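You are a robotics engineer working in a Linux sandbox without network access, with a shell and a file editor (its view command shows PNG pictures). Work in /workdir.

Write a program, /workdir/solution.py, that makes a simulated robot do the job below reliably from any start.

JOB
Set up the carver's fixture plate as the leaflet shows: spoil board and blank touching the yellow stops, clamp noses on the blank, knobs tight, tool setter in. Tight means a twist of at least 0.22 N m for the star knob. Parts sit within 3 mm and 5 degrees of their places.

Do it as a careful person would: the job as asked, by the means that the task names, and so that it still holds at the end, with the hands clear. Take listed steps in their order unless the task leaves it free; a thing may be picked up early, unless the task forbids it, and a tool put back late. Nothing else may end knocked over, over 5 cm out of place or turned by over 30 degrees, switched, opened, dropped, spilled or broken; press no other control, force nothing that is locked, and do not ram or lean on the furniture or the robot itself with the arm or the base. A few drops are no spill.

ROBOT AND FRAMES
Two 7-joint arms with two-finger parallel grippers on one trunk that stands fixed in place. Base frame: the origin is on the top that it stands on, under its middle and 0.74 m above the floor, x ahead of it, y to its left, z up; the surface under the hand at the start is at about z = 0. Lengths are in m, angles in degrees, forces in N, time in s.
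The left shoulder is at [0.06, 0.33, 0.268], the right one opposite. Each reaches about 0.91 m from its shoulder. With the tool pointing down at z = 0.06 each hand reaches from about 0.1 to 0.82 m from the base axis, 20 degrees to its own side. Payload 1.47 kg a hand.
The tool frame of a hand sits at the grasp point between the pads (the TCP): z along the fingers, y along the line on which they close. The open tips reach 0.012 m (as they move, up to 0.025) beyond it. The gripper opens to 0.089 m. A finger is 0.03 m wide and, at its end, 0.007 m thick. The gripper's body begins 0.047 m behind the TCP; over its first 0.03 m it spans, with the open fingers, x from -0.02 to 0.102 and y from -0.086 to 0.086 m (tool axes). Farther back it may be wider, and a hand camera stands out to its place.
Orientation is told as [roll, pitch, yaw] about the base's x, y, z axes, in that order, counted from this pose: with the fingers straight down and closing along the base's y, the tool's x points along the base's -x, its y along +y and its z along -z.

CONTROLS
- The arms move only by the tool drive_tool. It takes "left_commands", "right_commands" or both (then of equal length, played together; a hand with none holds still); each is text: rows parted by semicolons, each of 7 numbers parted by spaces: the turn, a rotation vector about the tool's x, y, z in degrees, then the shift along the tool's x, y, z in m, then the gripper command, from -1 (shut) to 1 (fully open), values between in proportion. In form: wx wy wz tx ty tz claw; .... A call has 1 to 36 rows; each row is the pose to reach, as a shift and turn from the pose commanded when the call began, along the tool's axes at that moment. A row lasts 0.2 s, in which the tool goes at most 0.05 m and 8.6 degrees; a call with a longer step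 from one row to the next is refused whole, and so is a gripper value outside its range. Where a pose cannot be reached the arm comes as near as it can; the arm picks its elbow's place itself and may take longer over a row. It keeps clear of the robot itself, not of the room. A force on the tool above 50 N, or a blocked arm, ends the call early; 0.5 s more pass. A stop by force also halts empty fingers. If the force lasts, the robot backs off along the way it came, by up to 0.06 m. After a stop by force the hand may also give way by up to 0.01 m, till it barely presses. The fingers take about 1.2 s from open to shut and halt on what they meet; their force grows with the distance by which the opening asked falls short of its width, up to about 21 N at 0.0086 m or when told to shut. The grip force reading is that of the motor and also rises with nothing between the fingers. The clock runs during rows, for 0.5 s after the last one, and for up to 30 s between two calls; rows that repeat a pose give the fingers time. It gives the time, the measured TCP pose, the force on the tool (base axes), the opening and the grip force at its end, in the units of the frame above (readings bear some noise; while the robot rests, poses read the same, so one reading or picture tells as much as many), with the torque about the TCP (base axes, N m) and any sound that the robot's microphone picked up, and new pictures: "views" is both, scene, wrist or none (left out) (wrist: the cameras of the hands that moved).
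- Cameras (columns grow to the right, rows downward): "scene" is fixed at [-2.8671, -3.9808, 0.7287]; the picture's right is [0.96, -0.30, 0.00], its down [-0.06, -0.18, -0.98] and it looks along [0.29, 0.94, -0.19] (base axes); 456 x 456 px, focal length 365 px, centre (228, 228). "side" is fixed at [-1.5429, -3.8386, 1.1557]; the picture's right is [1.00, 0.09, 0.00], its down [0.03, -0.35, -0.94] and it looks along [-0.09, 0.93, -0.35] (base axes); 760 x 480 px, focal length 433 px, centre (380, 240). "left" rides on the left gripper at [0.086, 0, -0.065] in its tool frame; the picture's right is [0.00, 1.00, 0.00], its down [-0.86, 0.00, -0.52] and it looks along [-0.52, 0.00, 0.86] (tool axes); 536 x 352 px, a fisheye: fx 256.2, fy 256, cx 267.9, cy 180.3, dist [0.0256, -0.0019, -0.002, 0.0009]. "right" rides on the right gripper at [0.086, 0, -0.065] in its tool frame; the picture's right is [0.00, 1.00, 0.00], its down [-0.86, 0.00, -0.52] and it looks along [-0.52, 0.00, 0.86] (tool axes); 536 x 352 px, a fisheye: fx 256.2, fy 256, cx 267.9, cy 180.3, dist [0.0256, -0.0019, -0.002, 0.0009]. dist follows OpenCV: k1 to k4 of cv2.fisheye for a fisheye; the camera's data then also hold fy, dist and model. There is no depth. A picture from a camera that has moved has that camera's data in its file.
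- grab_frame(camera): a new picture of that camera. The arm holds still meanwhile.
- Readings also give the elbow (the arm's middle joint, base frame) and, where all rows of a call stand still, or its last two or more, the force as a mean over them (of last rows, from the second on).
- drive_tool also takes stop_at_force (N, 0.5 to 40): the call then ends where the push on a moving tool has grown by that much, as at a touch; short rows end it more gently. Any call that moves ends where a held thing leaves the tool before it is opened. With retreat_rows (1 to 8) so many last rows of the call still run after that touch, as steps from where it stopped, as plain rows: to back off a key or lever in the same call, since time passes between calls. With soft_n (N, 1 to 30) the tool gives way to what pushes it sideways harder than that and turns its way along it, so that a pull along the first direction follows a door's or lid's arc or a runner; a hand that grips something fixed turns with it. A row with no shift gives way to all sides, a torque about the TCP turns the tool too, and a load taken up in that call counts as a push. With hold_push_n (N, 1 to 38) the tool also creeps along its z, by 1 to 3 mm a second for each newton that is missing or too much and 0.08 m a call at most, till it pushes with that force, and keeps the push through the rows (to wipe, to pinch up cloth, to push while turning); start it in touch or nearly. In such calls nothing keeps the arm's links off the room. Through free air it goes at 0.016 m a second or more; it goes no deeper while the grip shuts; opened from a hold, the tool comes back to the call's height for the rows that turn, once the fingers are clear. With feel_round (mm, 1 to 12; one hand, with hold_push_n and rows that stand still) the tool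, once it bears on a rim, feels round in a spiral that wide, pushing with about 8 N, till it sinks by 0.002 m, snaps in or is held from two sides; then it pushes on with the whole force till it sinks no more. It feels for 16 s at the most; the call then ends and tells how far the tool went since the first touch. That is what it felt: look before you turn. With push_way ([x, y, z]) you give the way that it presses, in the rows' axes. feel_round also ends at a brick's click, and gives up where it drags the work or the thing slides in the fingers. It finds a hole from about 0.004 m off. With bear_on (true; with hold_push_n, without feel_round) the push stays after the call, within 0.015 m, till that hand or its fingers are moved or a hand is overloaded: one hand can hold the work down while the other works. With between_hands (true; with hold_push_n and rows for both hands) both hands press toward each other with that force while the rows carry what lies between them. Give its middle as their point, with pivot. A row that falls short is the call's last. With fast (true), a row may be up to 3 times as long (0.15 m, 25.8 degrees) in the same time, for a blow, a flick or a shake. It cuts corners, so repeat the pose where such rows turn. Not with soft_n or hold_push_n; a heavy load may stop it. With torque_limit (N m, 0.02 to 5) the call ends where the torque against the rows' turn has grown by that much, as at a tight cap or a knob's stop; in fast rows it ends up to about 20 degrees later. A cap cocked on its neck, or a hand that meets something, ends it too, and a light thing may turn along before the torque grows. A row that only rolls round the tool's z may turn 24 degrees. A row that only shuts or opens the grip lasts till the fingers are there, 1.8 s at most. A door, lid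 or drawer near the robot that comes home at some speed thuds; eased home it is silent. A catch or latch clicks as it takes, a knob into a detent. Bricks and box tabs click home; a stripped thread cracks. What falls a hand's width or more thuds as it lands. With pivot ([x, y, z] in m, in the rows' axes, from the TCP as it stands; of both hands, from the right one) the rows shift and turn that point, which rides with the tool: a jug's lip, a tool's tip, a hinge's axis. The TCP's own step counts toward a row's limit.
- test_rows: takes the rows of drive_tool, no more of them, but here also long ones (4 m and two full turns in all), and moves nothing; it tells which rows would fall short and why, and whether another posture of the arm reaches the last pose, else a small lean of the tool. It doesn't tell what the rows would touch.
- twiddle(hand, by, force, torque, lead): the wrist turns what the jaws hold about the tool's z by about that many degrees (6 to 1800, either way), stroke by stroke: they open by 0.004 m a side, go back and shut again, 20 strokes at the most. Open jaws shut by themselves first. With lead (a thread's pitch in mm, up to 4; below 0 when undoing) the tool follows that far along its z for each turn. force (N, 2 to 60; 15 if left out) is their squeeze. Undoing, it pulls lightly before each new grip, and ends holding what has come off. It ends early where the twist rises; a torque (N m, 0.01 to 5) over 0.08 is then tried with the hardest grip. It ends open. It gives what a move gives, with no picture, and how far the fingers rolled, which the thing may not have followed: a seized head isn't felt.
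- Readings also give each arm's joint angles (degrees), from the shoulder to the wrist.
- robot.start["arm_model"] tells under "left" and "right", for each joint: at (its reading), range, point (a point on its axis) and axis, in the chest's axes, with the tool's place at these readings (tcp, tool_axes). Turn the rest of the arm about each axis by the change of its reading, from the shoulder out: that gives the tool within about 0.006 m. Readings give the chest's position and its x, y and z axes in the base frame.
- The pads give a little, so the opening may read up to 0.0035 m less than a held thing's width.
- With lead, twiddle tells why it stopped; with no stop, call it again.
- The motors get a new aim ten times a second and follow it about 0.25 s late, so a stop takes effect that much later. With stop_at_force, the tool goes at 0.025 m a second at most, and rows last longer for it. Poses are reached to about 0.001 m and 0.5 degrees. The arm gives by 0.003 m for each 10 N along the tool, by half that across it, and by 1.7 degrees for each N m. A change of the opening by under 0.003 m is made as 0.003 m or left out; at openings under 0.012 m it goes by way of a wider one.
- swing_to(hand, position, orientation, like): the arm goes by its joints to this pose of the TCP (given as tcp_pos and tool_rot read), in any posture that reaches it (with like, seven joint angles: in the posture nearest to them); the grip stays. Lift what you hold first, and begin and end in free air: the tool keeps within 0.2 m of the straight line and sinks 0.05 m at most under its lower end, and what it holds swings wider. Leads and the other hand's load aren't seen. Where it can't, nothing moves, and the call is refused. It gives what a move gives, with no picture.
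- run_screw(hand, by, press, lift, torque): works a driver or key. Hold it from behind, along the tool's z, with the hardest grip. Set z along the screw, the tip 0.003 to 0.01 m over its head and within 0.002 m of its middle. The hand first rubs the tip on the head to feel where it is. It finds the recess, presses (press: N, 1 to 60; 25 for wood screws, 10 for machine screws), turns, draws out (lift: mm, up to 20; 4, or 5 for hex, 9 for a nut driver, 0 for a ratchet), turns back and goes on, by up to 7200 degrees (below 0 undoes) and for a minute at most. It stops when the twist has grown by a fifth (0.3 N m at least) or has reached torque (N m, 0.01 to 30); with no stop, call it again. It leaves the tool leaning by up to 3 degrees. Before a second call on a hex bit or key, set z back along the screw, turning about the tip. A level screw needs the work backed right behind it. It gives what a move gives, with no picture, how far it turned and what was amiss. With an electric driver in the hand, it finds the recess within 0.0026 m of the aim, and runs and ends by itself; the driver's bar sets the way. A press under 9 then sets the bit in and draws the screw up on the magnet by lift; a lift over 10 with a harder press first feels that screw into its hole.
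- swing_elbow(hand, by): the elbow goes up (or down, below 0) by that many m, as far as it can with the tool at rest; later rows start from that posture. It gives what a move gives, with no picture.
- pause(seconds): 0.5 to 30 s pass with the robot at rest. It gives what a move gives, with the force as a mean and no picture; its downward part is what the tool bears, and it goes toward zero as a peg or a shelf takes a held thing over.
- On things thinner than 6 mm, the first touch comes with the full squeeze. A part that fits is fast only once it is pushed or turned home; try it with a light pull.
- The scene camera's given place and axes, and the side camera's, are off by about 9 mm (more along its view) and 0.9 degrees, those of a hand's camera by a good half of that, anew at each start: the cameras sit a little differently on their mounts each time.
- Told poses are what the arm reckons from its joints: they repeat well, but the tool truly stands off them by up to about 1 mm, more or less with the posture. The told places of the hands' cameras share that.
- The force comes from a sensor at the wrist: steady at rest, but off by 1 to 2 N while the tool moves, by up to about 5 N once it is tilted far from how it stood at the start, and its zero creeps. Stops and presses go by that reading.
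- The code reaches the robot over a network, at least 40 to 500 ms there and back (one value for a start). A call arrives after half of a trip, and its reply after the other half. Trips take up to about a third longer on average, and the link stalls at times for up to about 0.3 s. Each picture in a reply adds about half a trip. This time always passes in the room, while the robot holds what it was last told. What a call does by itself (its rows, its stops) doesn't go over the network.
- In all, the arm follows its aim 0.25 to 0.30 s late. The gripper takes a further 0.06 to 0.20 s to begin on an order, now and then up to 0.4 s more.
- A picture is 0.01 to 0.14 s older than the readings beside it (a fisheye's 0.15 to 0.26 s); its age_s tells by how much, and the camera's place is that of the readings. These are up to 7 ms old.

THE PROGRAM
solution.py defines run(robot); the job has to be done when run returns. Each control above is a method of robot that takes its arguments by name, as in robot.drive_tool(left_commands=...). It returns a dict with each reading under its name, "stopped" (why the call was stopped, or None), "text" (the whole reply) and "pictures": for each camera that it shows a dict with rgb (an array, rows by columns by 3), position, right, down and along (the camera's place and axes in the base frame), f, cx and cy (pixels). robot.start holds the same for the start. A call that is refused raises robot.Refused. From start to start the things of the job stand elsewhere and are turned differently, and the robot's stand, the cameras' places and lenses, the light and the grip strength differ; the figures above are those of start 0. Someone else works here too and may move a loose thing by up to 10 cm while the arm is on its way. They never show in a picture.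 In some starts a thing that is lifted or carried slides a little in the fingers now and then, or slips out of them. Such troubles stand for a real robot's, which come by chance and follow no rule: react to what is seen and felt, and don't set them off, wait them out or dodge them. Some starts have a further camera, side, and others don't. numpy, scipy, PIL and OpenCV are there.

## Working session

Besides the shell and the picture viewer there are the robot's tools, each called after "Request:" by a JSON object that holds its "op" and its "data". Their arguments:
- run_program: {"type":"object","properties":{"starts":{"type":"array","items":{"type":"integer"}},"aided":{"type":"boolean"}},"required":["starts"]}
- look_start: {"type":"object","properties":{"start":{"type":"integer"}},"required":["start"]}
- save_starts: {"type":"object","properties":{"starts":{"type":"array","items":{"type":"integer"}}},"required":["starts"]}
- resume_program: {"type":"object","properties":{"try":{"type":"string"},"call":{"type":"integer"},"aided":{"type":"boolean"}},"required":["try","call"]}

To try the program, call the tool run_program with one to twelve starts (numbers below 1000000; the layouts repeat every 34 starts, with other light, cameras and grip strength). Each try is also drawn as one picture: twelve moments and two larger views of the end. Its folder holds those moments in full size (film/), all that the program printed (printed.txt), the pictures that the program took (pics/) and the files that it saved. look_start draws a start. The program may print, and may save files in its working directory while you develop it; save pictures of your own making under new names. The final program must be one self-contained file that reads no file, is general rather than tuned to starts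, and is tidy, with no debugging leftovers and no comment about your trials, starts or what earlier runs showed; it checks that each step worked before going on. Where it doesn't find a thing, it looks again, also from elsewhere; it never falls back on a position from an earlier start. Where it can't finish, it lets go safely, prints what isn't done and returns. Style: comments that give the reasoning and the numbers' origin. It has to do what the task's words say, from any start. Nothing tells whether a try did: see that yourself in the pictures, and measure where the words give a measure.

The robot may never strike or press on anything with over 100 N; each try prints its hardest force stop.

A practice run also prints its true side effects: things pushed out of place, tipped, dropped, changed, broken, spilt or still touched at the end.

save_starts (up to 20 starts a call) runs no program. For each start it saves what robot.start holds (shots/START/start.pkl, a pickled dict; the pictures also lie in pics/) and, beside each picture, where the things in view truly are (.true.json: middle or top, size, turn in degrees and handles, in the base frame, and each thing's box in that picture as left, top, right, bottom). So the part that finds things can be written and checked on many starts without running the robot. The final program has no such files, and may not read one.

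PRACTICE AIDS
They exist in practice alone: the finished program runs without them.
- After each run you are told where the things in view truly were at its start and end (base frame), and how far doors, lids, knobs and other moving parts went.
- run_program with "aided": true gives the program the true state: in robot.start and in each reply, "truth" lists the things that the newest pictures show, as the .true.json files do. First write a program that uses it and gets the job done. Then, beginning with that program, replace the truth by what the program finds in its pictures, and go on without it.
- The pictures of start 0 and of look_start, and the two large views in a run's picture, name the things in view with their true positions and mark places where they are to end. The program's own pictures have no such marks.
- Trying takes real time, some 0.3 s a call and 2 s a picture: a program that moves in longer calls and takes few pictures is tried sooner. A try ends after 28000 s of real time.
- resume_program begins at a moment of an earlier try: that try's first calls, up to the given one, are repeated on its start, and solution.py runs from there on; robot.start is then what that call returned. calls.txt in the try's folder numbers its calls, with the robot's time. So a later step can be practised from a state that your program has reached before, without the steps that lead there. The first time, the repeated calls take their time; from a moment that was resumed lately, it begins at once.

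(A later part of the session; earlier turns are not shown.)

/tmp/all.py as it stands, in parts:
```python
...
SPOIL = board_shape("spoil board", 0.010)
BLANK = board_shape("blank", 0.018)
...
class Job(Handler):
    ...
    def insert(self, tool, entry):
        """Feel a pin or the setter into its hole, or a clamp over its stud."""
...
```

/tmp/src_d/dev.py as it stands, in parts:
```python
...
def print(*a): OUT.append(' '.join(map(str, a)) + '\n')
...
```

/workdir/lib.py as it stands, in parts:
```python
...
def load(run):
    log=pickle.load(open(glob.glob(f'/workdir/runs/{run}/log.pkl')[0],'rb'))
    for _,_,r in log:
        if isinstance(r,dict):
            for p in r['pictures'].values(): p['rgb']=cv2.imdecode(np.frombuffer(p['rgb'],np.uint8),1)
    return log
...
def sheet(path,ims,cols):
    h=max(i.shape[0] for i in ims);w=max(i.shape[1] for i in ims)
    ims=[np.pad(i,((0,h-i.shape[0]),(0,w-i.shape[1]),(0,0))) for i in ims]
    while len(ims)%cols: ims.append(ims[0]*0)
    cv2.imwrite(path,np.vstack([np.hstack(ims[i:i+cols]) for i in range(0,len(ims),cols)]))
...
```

```bash
cd /workdir && cat src/c_motion.py | sed -n 1,483p
```

```text
# --------------------------------------------------------------------------------------- moving

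# Apart from the leaflet, the highest thing is a knob set on its stud's tip, at 0.086 m.
CLUTTER = 0.09
HOVER = CLUTTER + 0.015
# A part is first lifted this far straight up, which frees a pin from its hole.
LIFT_OFF = 0.015
# Air to leave round the arm's links, which settle up to 0.01 m off the planned posture, and round
# the hand and the robot's own parts, whose places are known better. On its way it takes more.
AIR, CLOSE_AIR, WAY_AIR = 0.016, 0.006, 0.028
# How much of that air may be gone once the arm has settled.
SETTLING = 0.0055
# swing_to wants this much more than drive_tool toward the mast and the other arm.
SWING_AIR = 0.01
# The robot's own guard zones have their margin built in; rows may still land 1 mm off.
GUARD_AIR = 0.002
# Joint travel left unused: elbow and wrist never pass through straight, where the arm's way is
# hard to foresee, and near the last joint's limit drive_tool would swing the elbow out instead.
JOINT_RESERVE = np.radians([(8, 8), (8, 8), (8, 8), (35, 6), (6, 6), (103, 35), (22, 22)])
# With the upper arm twisted further than this (radians), swing_to often finds no way on.
PLAIN_TWIST = 1.5
# An idle arm waits folded high over its own shoulder, where the other can pass under it.
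REST = np.radians([0, -30, 0, 70, 0, 125, 0])
# A joint's weight in the length of a way: the first ones move the most.
JOINT_WEIGHTS = np.array([1, 1, 0.8, 0.8, 0.5, 0.5, 0.3])
# The right arm's links as balls, sized from the other hand's pictures; the left is its mirror image.
# Each is (joint that carries it, x, y, z from the shoulder with all joints at zero, radius).
LINK_BALLS = np.array([
    (0, 0, 0, 0, 0.066), (1, 0, 0.073, 0, 0.062), (1, 0, 0.073, 0.06, 0.06), (1, 0, 0.071, 0.113, 0.06),
    (1, 0, 0, 0.13, 0.057), (2, 0, 0, 0.19, 0.056), (2, 0.005, 0.012, 0.255, 0.057), (2, 0.052, 0.035, 0.293, 0.057),
    (3, 0.052, -0.02, 0.293, 0.056), (3, 0.052, -0.075, 0.293, 0.059), (3, 0.014, -0.075, 0.335, 0.058),
    (3, -0.025, -0.063, 0.375, 0.058), (3, -0.025, 0, 0.385, 0.056), (3, -0.025, 0, 0.44, 0.056),
    (4, -0.025, 0, 0.49, 0.055), (4, -0.025, -0.035, 0.54, 0.048), (4, -0.025, -0.054, 0.59, 0.047),
    (4, -0.025, -0.048, 0.637, 0.052), (5, -0.025, 0.016, 0.636, 0.054), (5, -0.065, 0, 0.636, 0.052),
    (6, -0.101, 0, 0.64, 0.056), (6, -0.101, 0, 0.707, 0.052)])


def hand_balls(opening):
    """The gripper and its camera as (x, y, z, radius) in the tool frame."""
    w, tip = opening / 2, tip_reach(opening)
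    pairs = [(0, w + 0.005, tip - 0.014, 0.019), (0, w + 0.012, tip - 0.046, 0.022),
             (0, min(w + 0.022, 0.06), tip - 0.08, 0.03), (0.003, 0.028, -0.075, 0.037), (0, 0.022, -0.122, 0.045)]
    single = [(-0.04, 0, -0.1, 0.03), (0.058, 0, -0.107, 0.026), (0.092, 0, -0.081, 0.029)]
    return np.array(pairs + [(x, -y, z, r) for x, y, z, r in pairs] + single)


def ball_gap(points, balls):
    """How far each point lies outside the nearest of some balls."""
    return (cdist(points.reshape(-1, 3), balls[:, :3]) - balls[:, 3]).min(1).reshape(points.shape[:-1])


def apply_each(poses, points):
    return (poses[..., :3, :3] @ points[..., None])[..., 0] + poses[..., :3, 3]


def carry(tools, points):
    """Points of the tool frame in the base frame, for each of many tool poses."""
    return points @ tools[:, :3, :3].transpose(0, 2, 1) + tools[:, None, :3, 3]


class Room:
    """What the arms keep clear of. The bench stands in a corner, with walls left and ahead.

    Until they are seen, the walls count as close and the leaflet as standing anywhere.
    """

    def __init__(self):
        self.left, self.front = 0.48, 0.66
        self.leaflet = None

    @property
    def floor(self):
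        return LEAFLET_BODY[:, 2].max() + 0.01 if self.leaflet is None else CLUTTER

    def gap(self, points):
        # The bench is 1.2 m wide; on the next one, nothing tall stands within 0.22 m of it.
        gaps = [self.left - points[..., 1], self.front - points[..., 0], points[..., 1] - self.left + 1.42]
        if self.leaflet is not None:
            local = apply(inv(self.leaflet), points)
            gaps.append((local @ LEAFLET_FACES[:, :3].T + LEAFLET_FACES[:, 3]).max(-1))
        return np.min(gaps, 0)


class Chain:
    """An arm's kinematics, for many postures (radians) at once."""

    def __init__(self, start, side):
        model = start["arm_model"][side]
        chest = pose(Rotation.from_matrix(np.transpose(start["chest axes"])).as_matrix(), start["chest position"])
        self.told = np.radians(model["at"])
        self.limits = np.radians(model["range"]) + JOINT_RESERVE * (1, -1)
        self.points = apply(chest, model["point"])
        self.axes = unit(np.array(model["axis"]) @ chest[:3, :3].T)
        self.tool = chest @ pose(Rotation.from_matrix(np.transpose(model["tool_axes"])).as_matrix(), model["tcp"])
        self.shoulder = self.points[0]
        self.column = COLUMN + (*self.shoulder[:2], 0, 0)
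        self.handed = np.sign(self.axes[0, 2])
        self.carriers = LINK_BALLS[:, 0].astype(int)
        upright = self.shoulder + LINK_BALLS[:, 1:4] * (1, self.handed, 1)
        self.middles = apply_each(inv(self.moves(np.zeros((1, 7)))[0, self.carriers]), upright)

    def moves(self, q):
        """How each link has moved from the posture for which the model was told."""
        K = np.cross(np.eye(3), self.axes[:, None])
        change = (q - self.told)[..., None, None]
        moves = np.tile(np.eye(4), (len(q), 7, 1, 1))
        moves[..., :3, :3] += np.sin(change) * K + (1 - np.cos(change)) * (K @ K)
        moves[..., :3, 3] = self.points - apply_each(moves, self.points)
        for joint in range(1, 7):
            moves[:, joint] = moves[:, joint - 1] @ moves[:, joint]
        return moves

    def forward(self, q):
        """The tool poses, and a point on and the direction of each joint's axis."""
        moves = self.moves(q)
        points = apply_each(moves, self.points)
        return moves[:, 6] @ self.tool, points, apply_each(moves, self.points + self.axes) - points

    def solve(self, targets, q):
        """The postures nearest to q that reach the targets, as drive_tool picks them, and which do."""
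        q, todo = q.copy(), np.arange(len(q))
        for _ in range(25):
            tools, points, axes = self.forward(q[todo])
            turns = Rotation.from_matrix(targets[todo, :3, :3] @ tools[:, :3, :3].transpose(0, 2, 1)).as_rotvec()
            error = np.hstack([targets[todo, :3, 3] - tools[:, :3, 3], 0.3 * turns])
            J = np.concatenate([np.cross(axes, tools[:, None, :3, 3] - points), 0.3 * axes], 2)
            step = (J @ np.linalg.solve(J.transpose(0, 2, 1) @ J + 2e-4 * np.eye(6), error[..., None]))[..., 0]
            q[todo] += step / np.maximum(1, abs(step).max(1, keepdims=True) / 0.35)
            todo = todo[abs(error).max(1) > 2e-4]
            if not len(todo):
                break
        return q, ~np.isin(np.arange(len(q)), todo)

    def postures(self, targets):
        """All postures for each target, with the number of the target that each one reaches.

        With the last joint given, the wrist's place is known; that fixes the elbow's bend, and the
        rest follows in closed form, twice for the wrist and twice again for the shoulder.
        """
        def about(axis, angles):
            return Rotation.from_rotvec(np.outer(angles, axis)).as_matrix()

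        def seen_from(R, v):
            return (v[..., None, :] @ R)[:, 0]

        (tool,), (points,), _ = self.forward(np.zeros((1, 7)))
        upper, fore, hand = np.diff([points[1], points[3], points[5], tool[:3, 3]], axis=0)
        choices = itertools.product(range(len(targets)), np.linspace(*self.limits[6], 42)[1:-1], (1, -1))
        which, q7, branch = np.array(list(choices)).T
        which, twist = which.astype(int), self.handed * Z
        R6 = targets[which, :3, :3] @ tool[:3, :3].T @ about(twist, -q7)
        wrist = targets[which, :3, 3] - R6 @ hand - self.shoulder
        bend = ((wrist ** 2).sum(1) - upper @ upper - fore @ fore) / (2 * norm(upper) * norm(fore))
        q4 = np.radians(angle(upper, fore)) + np.arccos(np.clip(bend, -1, 1))
        in4, in6 = seen_from(about(Y, q4), upper) + fore, seen_from(R6, wrist)
        lean = in4[:, 2] / np.hypot(in6[:, 0], in6[:, 2])
        q6 = np.arctan2(-in6[:, 0], in6[:, 2]) + branch * np.arccos(np.clip(lean, -1, 1))
        R5 = R6 @ about(Y, -q6)
        in5 = seen_from(R5, wrist) * np.sign(in4[:, :1])
        q5 = self.handed * np.arctan2(-in5[:, 1], in5[:, 0])
        R3 = R5 @ about(twist, -q5) @ about(Y, -q4)
        q1, q3 = self.handed * np.arctan2([R3[:, 1, 2], R3[:, 2, 1]], [R3[:, 0, 2], -R3[:, 2, 0]])
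        q = np.c_[q1, np.arccos(np.clip(R3[:, 2, 2], -1, 1)), q3, q4, q5, q6, q7]
        q = np.vstack([q, q * (1, -1, 1, 1, 1, 1, 1) + (np.pi, 0, np.pi, 0, 0, 0, 0)])
        q = (q + np.pi) % (2 * np.pi) - np.pi
        keep = np.tile((abs(bend) < 1) & (abs(lean) < 1), 2) & self.allows(q)
        return q[keep], np.tile(which, 2)[keep]

    def guard_gap(self, points):
        """How far points lie outside the zone round this arm's column that the robot keeps its hands out of.

        By test_rows it is 0.068 m in radius, and set forward by 17 mm at the foot and 7 mm higher up.
        """
        x, y, z = np.moveaxis(points - self.shoulder * (1, 1, 0), -1, 0)
        return np.hypot(x - np.where(z < 0.095, 0.017, 0.007), y) - 0.068 + np.maximum(z - 0.19, 0)

    def allows(self, q):
        """Within the joints' limits, and not wound so far that the hand must have passed behind the shoulder."""
        return ((q > self.limits[:, 0]) & (q < self.limits[:, 1])).all(1) & (abs(q[:, 0] + q[:, 2]) < np.pi)

    def balls(self, q, hand):
        """The tool poses, and the middles and radii of the links' balls followed by the hand's."""
        moves = self.moves(q)
        tools = moves[:, 6] @ self.tool
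        middles = np.concatenate([apply_each(moves[:, self.carriers], self.middles), carry(tools, hand[:, :3])], 1)
        return tools, middles, np.r_[LINK_BALLS[:, 4], hand[:, 3]]


class Arm:
    """One arm with its hand and camera.

    load: the held part's corners in the tool frame; slant: how far the hand has to back out before it can rise.
    """

    def __init__(self, robot, side, room):
        self.robot, self.side, self.room = robot, side, room
        self.chain = Chain(robot.start, side)
        self.other = None
        self.mount, self.plate = CAMERA_MOUNT, None
        self.tint = bench_tint(np.asarray(robot.start["pictures"][side]["rgb"]))
        self.aim, self.load, self.slant = FULL_OPENING, NO_LOAD, 0
        self.tried, self.shunned = self.chain.told, []
        self.trail = collections.deque(maxlen=12)
        self.dice = np.random.default_rng(0)
        self.read(robot.start)

    def read(self, reply):
        rotation = Rotation.from_euler("xyz", reply[self.side + "_tool_rot"], degrees=True).as_matrix()
        self.T = pose(rotation, reply[self.side + "_tcp_pos"]) @ TOOL_DOWN
        self.q = np.radians(reply[self.side + "_joint angles"])
        self.opening = reply[self.side + "_opening"]
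        self.force = np.array(reply[self.side + "_force"])
        self.reply = reply

    def call(self, control, **arguments):
        """Use one of the robot's controls; tells why it was stopped, if it was."""
        try:
            self.read(getattr(self.robot, control)(**arguments))
        except self.robot.Refused as refusal:
            raise Trouble(f"{control} was refused: {refusal}") from None
        return self.reply["stopped"]

    def rows(self, poses):
        """Rows count from the measured pose, so the servo's steady error cancels out."""
        steps = [inv(self.T) @ T for T in poses]
        rows = [(*Rotation.from_matrix(step[:3, :3]).as_rotvec(degrees=True), *step[:3, 3],
                 2 * self.aim / FULL_OPENING - 1) for step in steps]
        return {self.side + "_commands": "; ".join(" ".join(f"{value:.5f}" for value in row) for row in rows)}

    def foreseen(self, poses):
        """The postures in which drive_tool would go through poses, beginning with the present one."""
        return np.vstack(list(itertools.accumulate(poses, lambda q, T: self.chain.solve(T[None], q)[0],
                                                   initial=self.q[None])))

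    def can_drive(self, poses):
        """Whether the robot finds that it can reach poses, and the arm would stay clear of the room in them."""
        air = self.clearance(self.foreseen(poses), self.opening, self.load, self.other.q, aloft=False)
        return air.min() > AIR - SETTLING and "fall short" not in self.robot.test_rows(**self.rows(poses))["text"]

    def drive(self, poses, views="none", **options):
        """Go through poses, one a row."""
        for first in range(0, len(poses), 36):
            stopped = self.call("drive_tool", **self.rows(poses[first:first + 36]), views=views, **options)
            if stopped:
                return stopped
        return None

    def move(self, target, step=0.04, start=None, **options):
        """Go straight to a pose; start: where the line begins, if the tool stands a little off it."""
        return self.drive(line(self.T if start is None else start, target, step), **options)

    def feel(self, step):
        """Take a small step and tell the force on the tool once it rests.

        The pose's error is left alone: making up for it reverses joints, which jolts the tips by 2 mm.
        """
        self.drive([shift(step) @ self.T] * 4)
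        return np.array(self.reply.get(self.side + "_mean force", self.force))

    def set_opening(self, opening):
        self.aim = float(np.clip(opening, 0, FULL_OPENING))
        self.drive([self.T] * 2)

    def picture(self):
        """Two still rows first, because a picture is up to 0.26 s older than the readings."""
        self.drive([self.T] * 2, views="wrist")
        if self.side not in self.reply["pictures"]:
            self.call("grab_frame", camera=self.side)
        return self.view()

    def view(self):
        view = View(self.reply["pictures"][self.side], self.side, self.T, self.mount, self.tint)
        view.clear &= ~view.cover([apply(self.T, box(*size)) for size in hand_boxes(self.opening)[:9]], 2)
        return view

    def clearance(self, q, opening, load, other_q, aloft=True):
        """The least air round the arm in each posture; aloft: also under the hand and its load."""
        hand = hand_balls(opening)
        if len(load):
            # Five balls along the load's longest extent.
            middle = load.mean(0)
            along = np.linalg.svd(load - middle, full_matrices=False)[2][0]
            reach = (load - middle) @ along
            girth = norm(load - middle - np.outer(reach, along), axis=1).max()
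            spots = middle + np.outer(np.linspace(-1, 1, 5) * max(abs(reach).max() - girth / 2, 0), along)
            hand = np.vstack([hand, np.c_[spots, np.full(5, girth)]])
        tools, middles, radii = self.chain.balls(q, hand)
        _, theirs, their_radii = self.other.chain.balls(other_q[None], hand_balls(FULL_OPENING))
        robot = np.vstack([MAST, self.other.chain.column, np.c_[theirs[0], their_radii]])
        # Links can meet only if three or more joints lie between them.
        carriers = np.r_[self.chain.carriers, np.full(len(hand), 7)]
        near, far = np.nonzero(carriers[:, None] + 3 <= carriers)
        apart = [ball_gap(middles, robot) - radii - SWING_AIR * aloft,
                 (ball_gap(middles, self.chain.column) - radii)[:, carriers > 2],
                 norm(middles[:, near] - middles[:, far], axis=2) - radii[near] - radii[far]]
        shell = carry(tools, np.vstack([hand_shell(round(opening, 2)), load]))
        gaps = [gap + AIR - CLOSE_AIR for gap in (*apart, self.room.gap(shell))]
        gaps += [arm.chain.guard_gap(shell[:, :len(shell[0]) - len(load)]) + AIR - GUARD_AIR
                 for arm in (self, self.other)]
        gaps += [(self.room.gap(middles) - radii)[:, (carriers > 0) & (carriers < 7)],
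                 (middles[..., 2] - radii - self.room.floor + WAY_AIR)[:, (carriers > 1) & (carriers < 6)]]
        if aloft:
            gaps.append(shell[..., 2] - self.room.floor + WAY_AIR)
        return np.min([gap.reshape(len(q), -1).min(1) for gap in gaps], 0)

    def reach(self, tools, opening, load=NO_LOAD, slant=0):
        """For each tool pose, the best posture to come straight down on it from, and its cost.

        The cost is infinite where there is none. The other arm is taken to be at rest.
        slant: the length of a last stretch that runs along the fingers instead.
        """
        stages = [np.array(tools)]
        if slant:
            stages += [shift(LIFT_OFF * Z) @ stages[0] @ shift(-back * Z) for back in (0, slant)]
        lifts = np.maximum(HOVER - carry(stages[-1], np.vstack([hand_corners(opening), load]))[..., 2].min(1), 0)
        for _ in range(2):
            stages.append(stages[-1].copy())
            stages[-1][:, 2, 3] += lifts / 2
        best, costs = np.zeros((len(tools), 7)), np.full(len(tools), np.inf)
        q, which = self.chain.postures(stages[0])
        # Prefer a plain posture near the present one, not stretched, with the last joint well in range.
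        cost = (0.12 * norm((q - self.q) * JOINT_WEIGHTS, axis=1) + 0.25 * abs(q[:, 2]) + 0.25 * abs(q[:, 4])
                + 0.4 * ramp(abs(q[:, 6]), 2.0, 2.7) + 0.5 * ramp(q[:, 3], 0.9, 0.5) + (abs(q[:, 2]) > PLAIN_TWIST))
        # Each target's postures are tried from the cheapest on, four at a time.
        order = np.lexsort((cost, which))
        rank = np.arange(len(q)) - np.searchsorted(which[order], which[order])
        for batch in range(12):
            trying = order[(rank // 4 == batch) & (cost[order] < costs[which[order]])]
            posture, air = q[trying], np.full(len(trying), np.inf)
            for stage in stages:
                if len(trying):
                    posture, reached = self.chain.solve(stage[which[trying]], posture)
                    air = np.minimum(air, self.clearance(posture, opening, load, REST, aloft=stage is stages[-1]))
                    keep = reached & self.chain.allows(posture) & (air > AIR)
                    trying, posture, air = trying[keep], posture[keep], air[keep]
            # A posture in which things went wrong costs more, and is given up after the third time.
            mishaps = ramp(cdist(posture, np.reshape(self.shunned, (-1, 7))), 0.5, 0.2).sum(1)
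            totals = cost[trying] + 0.6 * ramp(air, WAY_AIR, AIR) + np.where(mishaps < 2.5, mishaps, np.inf)
            for n, above, total in zip(which[trying], posture, totals):
                if total < costs[n]:
                    best[n], costs[n] = above, total
        return best, costs

    def route(self, goal):
        """Postures that lead to the goal by straight joint moves, from a lazily checked road map."""
        def air(q):
            return self.clearance(q, self.opening, self.load, self.other.q)

        def tilt(q):
            return np.degrees(np.arccos(np.clip(-self.chain.forward(q)[0][:, 2, 2], -1, 1)))

        def free(q):
            """Near the ends, which may be tight, less air has to do."""
            needed = (at_ends - 0.003 + 0.025 * cdist(q * JOINT_WEIGHTS, nodes[:2] * JOINT_WEIGHTS)).min(1)
            return (air(q) > np.minimum(needed, WAY_AIR)) & (tilt(q) < most_tilt) & (abs(q[:, 2]) < most_twist)

        nodes, verdicts = np.array([self.q, goal]), {}
        # swing_to keeps to the posture asked for only while the tool points more or less down.
        at_ends, most_tilt = air(nodes), max(45, tilt(nodes).max() + 5)
        most_twist = max(PLAIN_TWIST, *abs(nodes[:, 2])) + 0.3
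        for spread in (None, 0, 0.25, 0.5, 0.9, 0.5):
            if spread is not None:
                q = np.linspace(self.q, goal, 7).repeat(8, 0) + self.dice.normal(0, spread, (56, 7))
                raised = self.chain.forward(q)[0]
                raised[:, 2, 3] += np.tile(np.linspace(0.02, 0.23, 8), 7)
                raised[:, :3, :3] = Rotation.from_rotvec(np.cross(Z, raised[:, :3, 2])).as_matrix() @ raised[:, :3, :3]
                # Out of an awkward posture, the way it came is the likeliest way.
                q = np.vstack([self.chain.solve(raised, q)[0], *(self.trail if spread == 0.25 else ())])
                nodes = np.vstack([nodes, q[self.chain.allows(q) & free(q)]])
            # Every further leg costs a halt; a length of zero means that there is no leg.
            lengths = cdist(nodes * JOINT_WEIGHTS, nodes * JOINT_WEIGHTS) + 0.3
            for _ in range(2 * len(nodes)):
                for leg in [leg for leg, fine in verdicts.items() if not fine]:
                    lengths[leg] = 0
                before = dijkstra(lengths, indices=0, return_predecessors=True)[1]
                way = [1]
                while way[0] > 0:
                    way.insert(0, before[way[0]])
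                if way[0] < 0:
                    break
                for a, b in zip(way, way[1:]):
                    if (a, b) not in verdicts:
                        steps = 3 + int(norm((nodes[a] - nodes[b]) * JOINT_WEIGHTS) / 0.04)
                        verdicts[a, b] = free(np.linspace(nodes[a], nodes[b], steps)).all()
                if all(verdicts[leg] for leg in zip(way, way[1:])):
                    return nodes[way[1:]]
        raise Trouble(f"the {self.side} arm finds no free way")

    def rise(self):
        """Go straight up until the hand and its load are above everything on the bench.

        If it came in aslant, or the robot's guard holds it down, it first backs out the way the fingers point.
        """
        first, self.slant = self.slant, 0
        for back in (first, 0.008, 0.016, 0.016):
            corners = np.vstack([hand_corners(self.opening), self.load])
            if apply(self.T, corners)[:, 2].min() > HOVER - 0.008:
                return None
            start = self.T @ shift(-back * Z)
            top = shift(max(HOVER - apply(start, corners)[:, 2].min(), 0) * Z) @ start
            stopped = self.drive(line(self.T, start, 0.02) * bool(back) + line(start, top, 0.025))
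            if stopped:
                return stopped
        return "it cannot rise"

    def off(self, q):
        """How far the arm stands off a posture, from the elbow on: a plumb upper arm may turn on the spot."""
        here, there = self.chain.balls(np.array([self.q, q]), hand_balls(self.opening))[1]
        return norm(here - there, axis=1)[np.flatnonzero(self.chain.carriers > 1)[0]:].max()

    def legs(self, start, end):
        """swing_to moves all joints evenly unless the tool strays 0.2 m or sinks 0.05 m; such legs are halved."""
        path = self.chain.forward(np.linspace(start, end, 15))[0][:, :3, 3]
        if (norm(path - np.linspace(path[0], path[-1], 15), axis=1).max() < 0.15
                and path[:, 2].min() > path[[0, -1], 2].min() - 0.03):
            return [end]
        return self.legs(start, (start + end) / 2) + self.legs((start + end) / 2, end)

    def swing(self, q):
        self.trail.append(self.q)
        tools = self.chain.forward(np.linspace(self.q, q, 15))[0]
        angles = Rotation.from_matrix((tools[-1] @ TOOL_DOWN)[:3, :3]).as_euler("xyz", degrees=True)
        try:
            return self.call("swing_to", hand=self.side, position=tools[-1, :3, 3].tolist(),
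                             orientation=angles.tolist(), like=np.degrees(q).tolist())
        except Trouble:
            # drive_tool can follow the same way, if the postures that it will pick are free too.
            rows = [T for a, b in zip(tools, tools[1:]) for T in line(a, b, 0.03)]
            postures = self.foreseen(rows)
            air = self.clearance(postures, self.opening, self.load, self.other.q)
            if air.min() < min(air[0] - 0.003, AIR) or not self.chain.allows(postures[-1:]):
                raise
            return self.drive(rows)

    def travel(self, goal):
        """Go to a posture above the bench's clutter; the way is planned anew if a leg ends off its posture."""
        self.tried = goal
        stopped = self.rise()
        for _ in range(4 * (not stopped and abs(goal - self.q).max() > 0.01)):
            for q in [q for leg in itertools.pairwise([self.q, *self.route(goal)]) for q in self.legs(*leg)]:
                stopped = self.swing(q)
                if stopped or self.off(q) > 0.025 or abs(self.q - q).max() > 0.3:
                    break
            if stopped or self.off(goal) < 0.025:
                break
        if stopped:
            raise Trouble(f"the {self.side} arm was stopped on its way: {stopped}")
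        if norm((self.chain.forward(goal[None])[0][0] - self.T)[:3, 3]) > 0.02:
            raise Trouble(f"the {self.side} arm does not get there")

    def retire(self):
        if abs(self.q - REST).max() > 0.15:
            self.travel(REST)


def line(start, end, step):
    """Poses from start to end, at most step and 7 degrees apart."""
    count = int(max(norm(end[:3, 3] - start[:3, 3]) / step, np.degrees(norm(rotation_between(start, end))) / 7)) + 1
    return [blend(start, end, (n + 1) / count) for n in range(count)]


class Relief:
    """The heights of things on the bench on a 1 mm grid, widened by each of several margins."""
    CORNER = np.array([-0.15, -0.85])
    MARGINS = (1, 2, 3, 5, 8, 12)

    def __init__(self, bodies):
        # Heights are stored in half millimetres.
        self.height = np.zeros((1700, 1000), np.uint8)
        for corners in sorted(bodies, key=lambda corners: corners[:, 2].max()):
            rim = cv2.convexHull(np.round((corners[:, :2] - self.CORNER) * 8000).astype(np.int32))
            cv2.fillConvexPoly(self.height, rim, min(round(corners[:, 2].max() * 2000), 255), shift=3)
        self.widened = np.stack([cv2.dilate(self.height, disc(margin)) for margin in self.MARGINS], 2)

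    def cells(self, points):
        cells = np.clip(np.round((points[..., :2] - self.CORNER) * 1000).astype(int), 0, (999, 1699))
        return cells[..., 1], cells[..., 0]

    def margin(self, points):
        """The widest margin (m) with which points can come straight down to where they are."""
        points = points[points[:, 2] < CLUTTER + 0.005]
        fits = (self.widened[self.cells(points)] / 2000 + 0.0008 < points[:, 2:]).all(0)
        return max(np.compress(fits, self.MARGINS), default=0) / 1000
```

```bash
cd /workdir && for s in 2 3 5 11 15 17; do echo "=== $s"; grep -n "TEST DROP\|Giving" runs/055_start$s/printed.txt | tr '\n' ';'; echo; tail -n 28 runs/055_start$s/printed.txt | sort | uniq -c | sort -rn | head -5; done; cat > /tmp/a.py <<'E'
import sys; sys.path.insert(0,'/workdir')
from lib import *
for s in (2,3,5,11,15,17):
    log=load(f'055_start{s}')
    last={}
    for i,(n,k,r) in enumerate(log):
        if isinstance(r,dict):
            for t in r.get('truth',[]):
                if t['name'] in('spoil board','thick carving blank'):
                    key=(tuple(np.round(t['centre'],3)),t['tilt'])
                    if last.get(t['name'],(None,))[0]!=key: last[t['name']]=(key,i,t)
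    print(s,len(log))
    for v in last.values(): print('   ',v[1],{k:x for k,x in v[2].items() if k not in('box',)})
E
OMP_NUM_THREADS=1 python3 /tmp/a.py
```

```text
=== 2
1:TEST DROP spoil board;4:TEST DROP spoil board;6:TEST DROP spoil board;24:Giving up: the spoil board could not be put in its place.;
     14 spoil board: it is no longer where it was.
      3 spoil board: test drop.
      3 TEST DROP spoil board
      1 spoil board: the fingers did not close on it.
      1 spoil board: none is to be seen.
=== 3
6:TEST DROP blank;38:Giving up: the blank could not be put in its place.;
     15 blank: none is to be seen.
      9 Looking from elsewhere: the left arm finds no free way.
      1 calls 1949 cpu 530
      1 Not done: blank.
      1 Giving up: the blank could not be put in its place.
=== 5
1:TEST DROP spoil board;22:Giving up: the spoil board could not be put in its place.;
     19 spoil board: none is to be seen.
      1 spoil board: test drop.
      1 calls 1495 cpu 389
      1 TEST DROP spoil board
      1 Not done: spoil board, blank.
=== 11
1:TEST DROP spoil board;22:Giving up: the spoil board could not be put in its place.;
     11 spoil board: it is no longer where it was.
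      5 spoil board: the fingers did not close on it.
      3 spoil board: none is to be seen.
      1 spoil board: test drop.
      1 calls 837 cpu 174
=== 15
1:TEST DROP spoil board;22:Giving up: the spoil board could not be put in its place.;
     19 spoil board: it does not sit in the fingers as planned.
      1 spoil board: test drop.
      1 calls 577 cpu 122
      1 TEST DROP spoil board
      1 Not done: spoil board, blank.
=== 17
4:TEST DROP spoil board;6:TEST DROP spoil board;8:TEST DROP spoil board;26:Giving up: the spoil board could not be put in its place.;
      8 spoil board: none is to be seen.
      7 spoil board: the fingers did not close on it.
      3 spoil board: test drop.
      3 TEST DROP spoil board
      2 yellow stop: the left arm finds no free way.
2 509
    237 {'name': 'spoil board', 'centre': [0.338, 0.251, 0.046], 'size': [0.18, 0.056, 0.01], 'yaw': 44.0, 'tilt': 90, 'foot_top_z': [0.018, 0.074]}
    172 {'name': 'thick carving blank', 'centre': [0.359, 0.464, 0.009], 'size': [0.18, 0.056, 0.018], 'yaw': -91.0, 'tilt': 0, 'foot_top_z': [0.0, 0.018]}
3 1949
    370 {'name': 'spoil board', 'centre': [0.333, -0.002, 0.023], 'size': [0.18, 0.056, 0.01], 'yaw': -90.0, 'tilt': 0, 'foot_top_z': [0.018, 0.028]}
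    370 {'name': 'thick carving blank', 'centre': [0.323, 0.016, 0.044], 'size': [0.18, 0.056, 0.018], 'yaw': 103.0, 'tilt': 16, 'foot_top_z': [0.028, 0.061]}
5 1495
    110 {'name': 'spoil board', 'centre': [0.38, 0.296, 0.035], 'size': [0.18, 0.056, 0.01], 'yaw': 52.0, 'tilt': 15, 'foot_top_z': [0.008, 0.062]}
    0 {'name': 'thick carving blank', 'centre': [0.351, 0.451, 0.009], 'size': [0.18, 0.056, 0.018], 'yaw': -88.0, 'tilt': 0, 'foot_top_z': [0.0, 0.018]}
11 837
    198 {'name': 'spoil board', 'centre': [0.265, 0.259, 0.046], 'size': [0.18, 0.056, 0.01], 'yaw': 89.0, 'tilt': 90, 'foot_top_z': [0.018, 0.074]}
    0 {'name': 'thick carving blank', 'centre': [0.308, 0.435, 0.009], 'size': [0.18, 0.056, 0.018], 'yaw': -93.0, 'tilt': 0, 'foot_top_z': [0.0, 0.018]}
15 577
    568 {'name': 'spoil board', 'centre': [0.32, 0.214, 0.035], 'size': [0.18, 0.056, 0.01], 'yaw': 88.0, 'tilt': 8, 'foot_top_z': [0.018, 0.053]}
    0 {'name': 'thick carving blank', 'centre': [0.322, 0.521, 0.009], 'size': [0.18, 0.056, 0.018], 'yaw': -87.0, 'tilt': 0, 'foot_top_z': [0.0, 0.018]}
17 961
    298 {'name': 'spoil board', 'centre': [0.337, -0.127, 0.046], 'size': [0.18, 0.056, 0.01], 'yaw': 103.0, 'tilt': 90, 'foot_top_z': [0.018, 0.074]}
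    0 {'name': 'thick carving blank', 'centre': [0.335, 0.182, 0.009], 'size': [0.18, 0.056, 0.018], 'yaw': -93.0, 'tilt': 0, 'foot_top_z': [0.0, 0.018]}
```

```bash
cd /workdir && cat > t100.py <<'E'
# views of a board after its last drop in an aided run
from lib import *
BN={'spoil board':SPOIL,'thick carving blank':BLANK}
def episodes(run):
    """[(shape, truth, [call numbers with a wrist picture while it lay so])]"""
    log=load(run);cur={};eps=[]
    for i,(n,k,r) in enumerate(log):
        if not isinstance(r,dict) or not i: continue
        for t in r.get('truth',[]) if r['pictures'] else ():
            if t['name'] in BN:
                key=(t['name'],tuple(t['centre']),t['tilt'],t['yaw'])
                if cur.get(t['name'],(None,))[0]!=key:
                    cur[t['name']]=(key,(BN[t['name']],t,[]));eps.append(cur[t['name']][1])
                cur[t['name']][1][2].append(i)
    return log,eps
if __name__=='__main__':
    for run in sys.argv[1:]:
        log,eps=episodes(run)
        for sh,t,calls in eps:
            if t['foot_top_z'][0]<0.07 and (t['tilt'] or t['centre'][2]>0.012):print(run,sh.name,t['centre'],t['yaw'],t['tilt'],len(calls),calls[:8])
E
OMP_NUM_THREADS=1 python3 t100.py 055_start2 055_start3 055_start5 055_start11 055_start15 055_start17
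```

```text
055_start2 spoil board [0.356, 0.364, 0.023] -54.0 0 5 [150, 152, 154, 157, 159]
055_start2 spoil board [0.357, 0.364, 0.023] -54.0 0 1 [165]
055_start2 spoil board [0.3, 0.346, 0.031] -43.0 17 19 [175, 177, 179, 181, 183, 185, 187, 189]
055_start2 spoil board [0.338, 0.252, 0.036] 44.0 150 3 [227, 229, 232]
055_start2 spoil board [0.338, 0.251, 0.046] 44.0 90 124 [241, 244, 246, 248, 250, 252, 254, 256]
055_start3 spoil board [0.357, 0.166, 0.016] -6.0 18 7 [135, 138, 144, 149, 155, 160, 163]
055_start3 spoil board [0.357, 0.165, 0.016] -6.0 18 1 [169]
055_start3 spoil board [0.329, 0.018, 0.036] -96.0 8 29 [179, 181, 183, 185, 187, 189, 191, 193]
055_start3 spoil board [0.321, 0.016, 0.036] -89.0 8 15 [261, 265, 268, 270, 272, 274, 276, 282]
055_start3 spoil board [0.333, -0.001, 0.023] -90.0 0 5 [350, 352, 356, 362, 367]
055_start3 spoil board [0.333, -0.002, 0.023] -90.0 0 591 [373, 376, 378, 380, 382, 384, 386, 388]
055_start3 blank [0.323, 0.016, 0.044] 103.0 16 591 [373, 376, 378, 380, 382, 384, 386, 388]
055_start5 spoil board [0.38, 0.296, 0.035] 52.0 15 591 [113, 115, 117, 119, 121, 123, 125, 127]
055_start11 spoil board [0.263, 0.261, 0.037] 89.0 34 5 [114, 119, 121, 124, 127]
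055_start11 spoil board [0.265, 0.26, 0.046] 90.0 90 6 [136, 140, 142, 144, 146, 148]
055_start11 spoil board [0.264, 0.26, 0.046] 89.0 90 6 [157, 161, 163, 165, 168, 170]
055_start11 spoil board [0.265, 0.26, 0.046] 89.0 90 6 [179, 183, 186, 188, 190, 193]
055_start11 spoil board [0.265, 0.259, 0.046] 89.0 90 6 [202, 205, 208, 210, 212, 214]
055_start11 spoil board [0.265, 0.259, 0.046] 90.0 90 267 [222, 226, 228, 230, 233, 235, 238, 240]
055_start15 spoil board [0.323, 0.217, 0.036] 86.0 8 32 [119, 121, 123, 125, 127, 129, 131, 133]
055_start15 spoil board [0.319, 0.216, 0.035] 88.0 8 7 [197, 201, 204, 206, 208, 210, 212]
055_start15 spoil board [0.32, 0.216, 0.036] 88.0 8 1 [217]
055_start15 spoil board [0.32, 0.216, 0.035] 88.0 8 13 [221, 224, 226, 228, 230, 232, 237, 241]
055_start15 spoil board [0.319, 0.216, 0.035] 88.0 8 6 [258, 262, 265, 267, 269, 271]
055_start15 spoil board [0.32, 0.216, 0.036] 88.0 8 1 [277]
055_start15 spoil board [0.32, 0.216, 0.035] 88.0 8 6 [281, 284, 286, 288, 290, 292]
055_start15 spoil board [0.319, 0.216, 0.035] 88.0 8 14 [298, 302, 305, 307, 309, 311, 313, 318]
055_start15 spoil board [0.32, 0.216, 0.035] 88.0 8 12 [339, 343, 348, 350, 352, 354, 360, 364]
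055_start15 spoil board [0.32, 0.216, 0.036] 88.0 8 1 [379]
055_start15 spoil board [0.32, 0.216, 0.035] 88.0 8 5 [383, 387, 390, 392, 394]
055_start15 spoil board [0.318, 0.216, 0.035] 88.0 8 6 [401, 405, 408, 410, 412, 414]
055_start15 spoil board [0.319, 0.215, 0.035] 88.0 8 7 [421, 425, 430, 432, 434, 436, 438]
055_start15 spoil board [0.32, 0.214, 0.035] 87.0 8 7 [444, 448, 451, 453, 455, 457, 459]
055_start15 spoil board [0.32, 0.214, 0.035] 88.0 8 7 [465, 469, 472, 474, 476, 478, 480]
055_start15 spoil board [0.319, 0.214, 0.035] 88.0 8 7 [486, 490, 493, 495, 497, 499, 501]
055_start15 spoil board [0.32, 0.214, 0.035] 87.0 8 7 [507, 511, 514, 516, 518, 520, 522]
055_start15 spoil board [0.319, 0.214, 0.035] 88.0 8 14 [528, 532, 535, 537, 539, 541, 543, 548]
055_start15 spoil board [0.32, 0.214, 0.035] 88.0 8 1 [569]
055_start15 spoil board [0.32, 0.214, 0.035] 87.0 8 2 [573, 575]
055_start17 spoil board [0.321, -0.057, 0.023] -61.0 0 7 [135, 137, 140, 142, 144, 147, 153]
055_start17 spoil board [0.31, -0.021, 0.035] 119.0 153 4 [166, 168, 171, 178]
055_start17 spoil board [0.5, -0.562, 0.005] 90.0 180 1 [197]
055_start17 spoil board [0.334, -0.127, 0.035] 102.0 153 5 [207, 212, 214, 216, 218]
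055_start17 spoil board [0.336, -0.128, 0.046] 102.0 90 5 [227, 230, 232, 234, 236]
055_start17 spoil board [0.336, -0.128, 0.046] 103.0 90 5 [245, 248, 250, 252, 254]
055_start17 spoil board [0.337, -0.127, 0.046] 103.0 90 5 [263, 267, 269, 271, 273]
055_start17 spoil board [0.338, -0.127, 0.046] 103.0 90 5 [282, 286, 288, 290, 292]
055_start17 spoil board [0.337, -0.127, 0.046] 103.0 90 266 [302, 305, 308, 310, 312, 322, 325, 328]
```

```bash
cd /workdir && cat > /tmp/a.py <<'E'
import sys; sys.path.insert(0,'/workdir')
from t100 import *
ims=[]
for run,calls in (('055_start2',(175,229,244)),('055_start3',(179,373,378)),('055_start5',(113,115,117)),('055_start11',(114,124,140))):
    log=load(run)
    for i in calls:
        p=next(iter(log[i][2]['pictures'].values()));im=np.ascontiguousarray(p['rgb'][::-1,::-1,::-1])
        cv2.putText(im,f'{run} {i}',(4,16),0,.6,(0,255,255),2);ims.append(im)
sheet('v/p.png',ims,3)
E
OMP_NUM_THREADS=1 python3 /tmp/a.py
```

```text
(no output)
```

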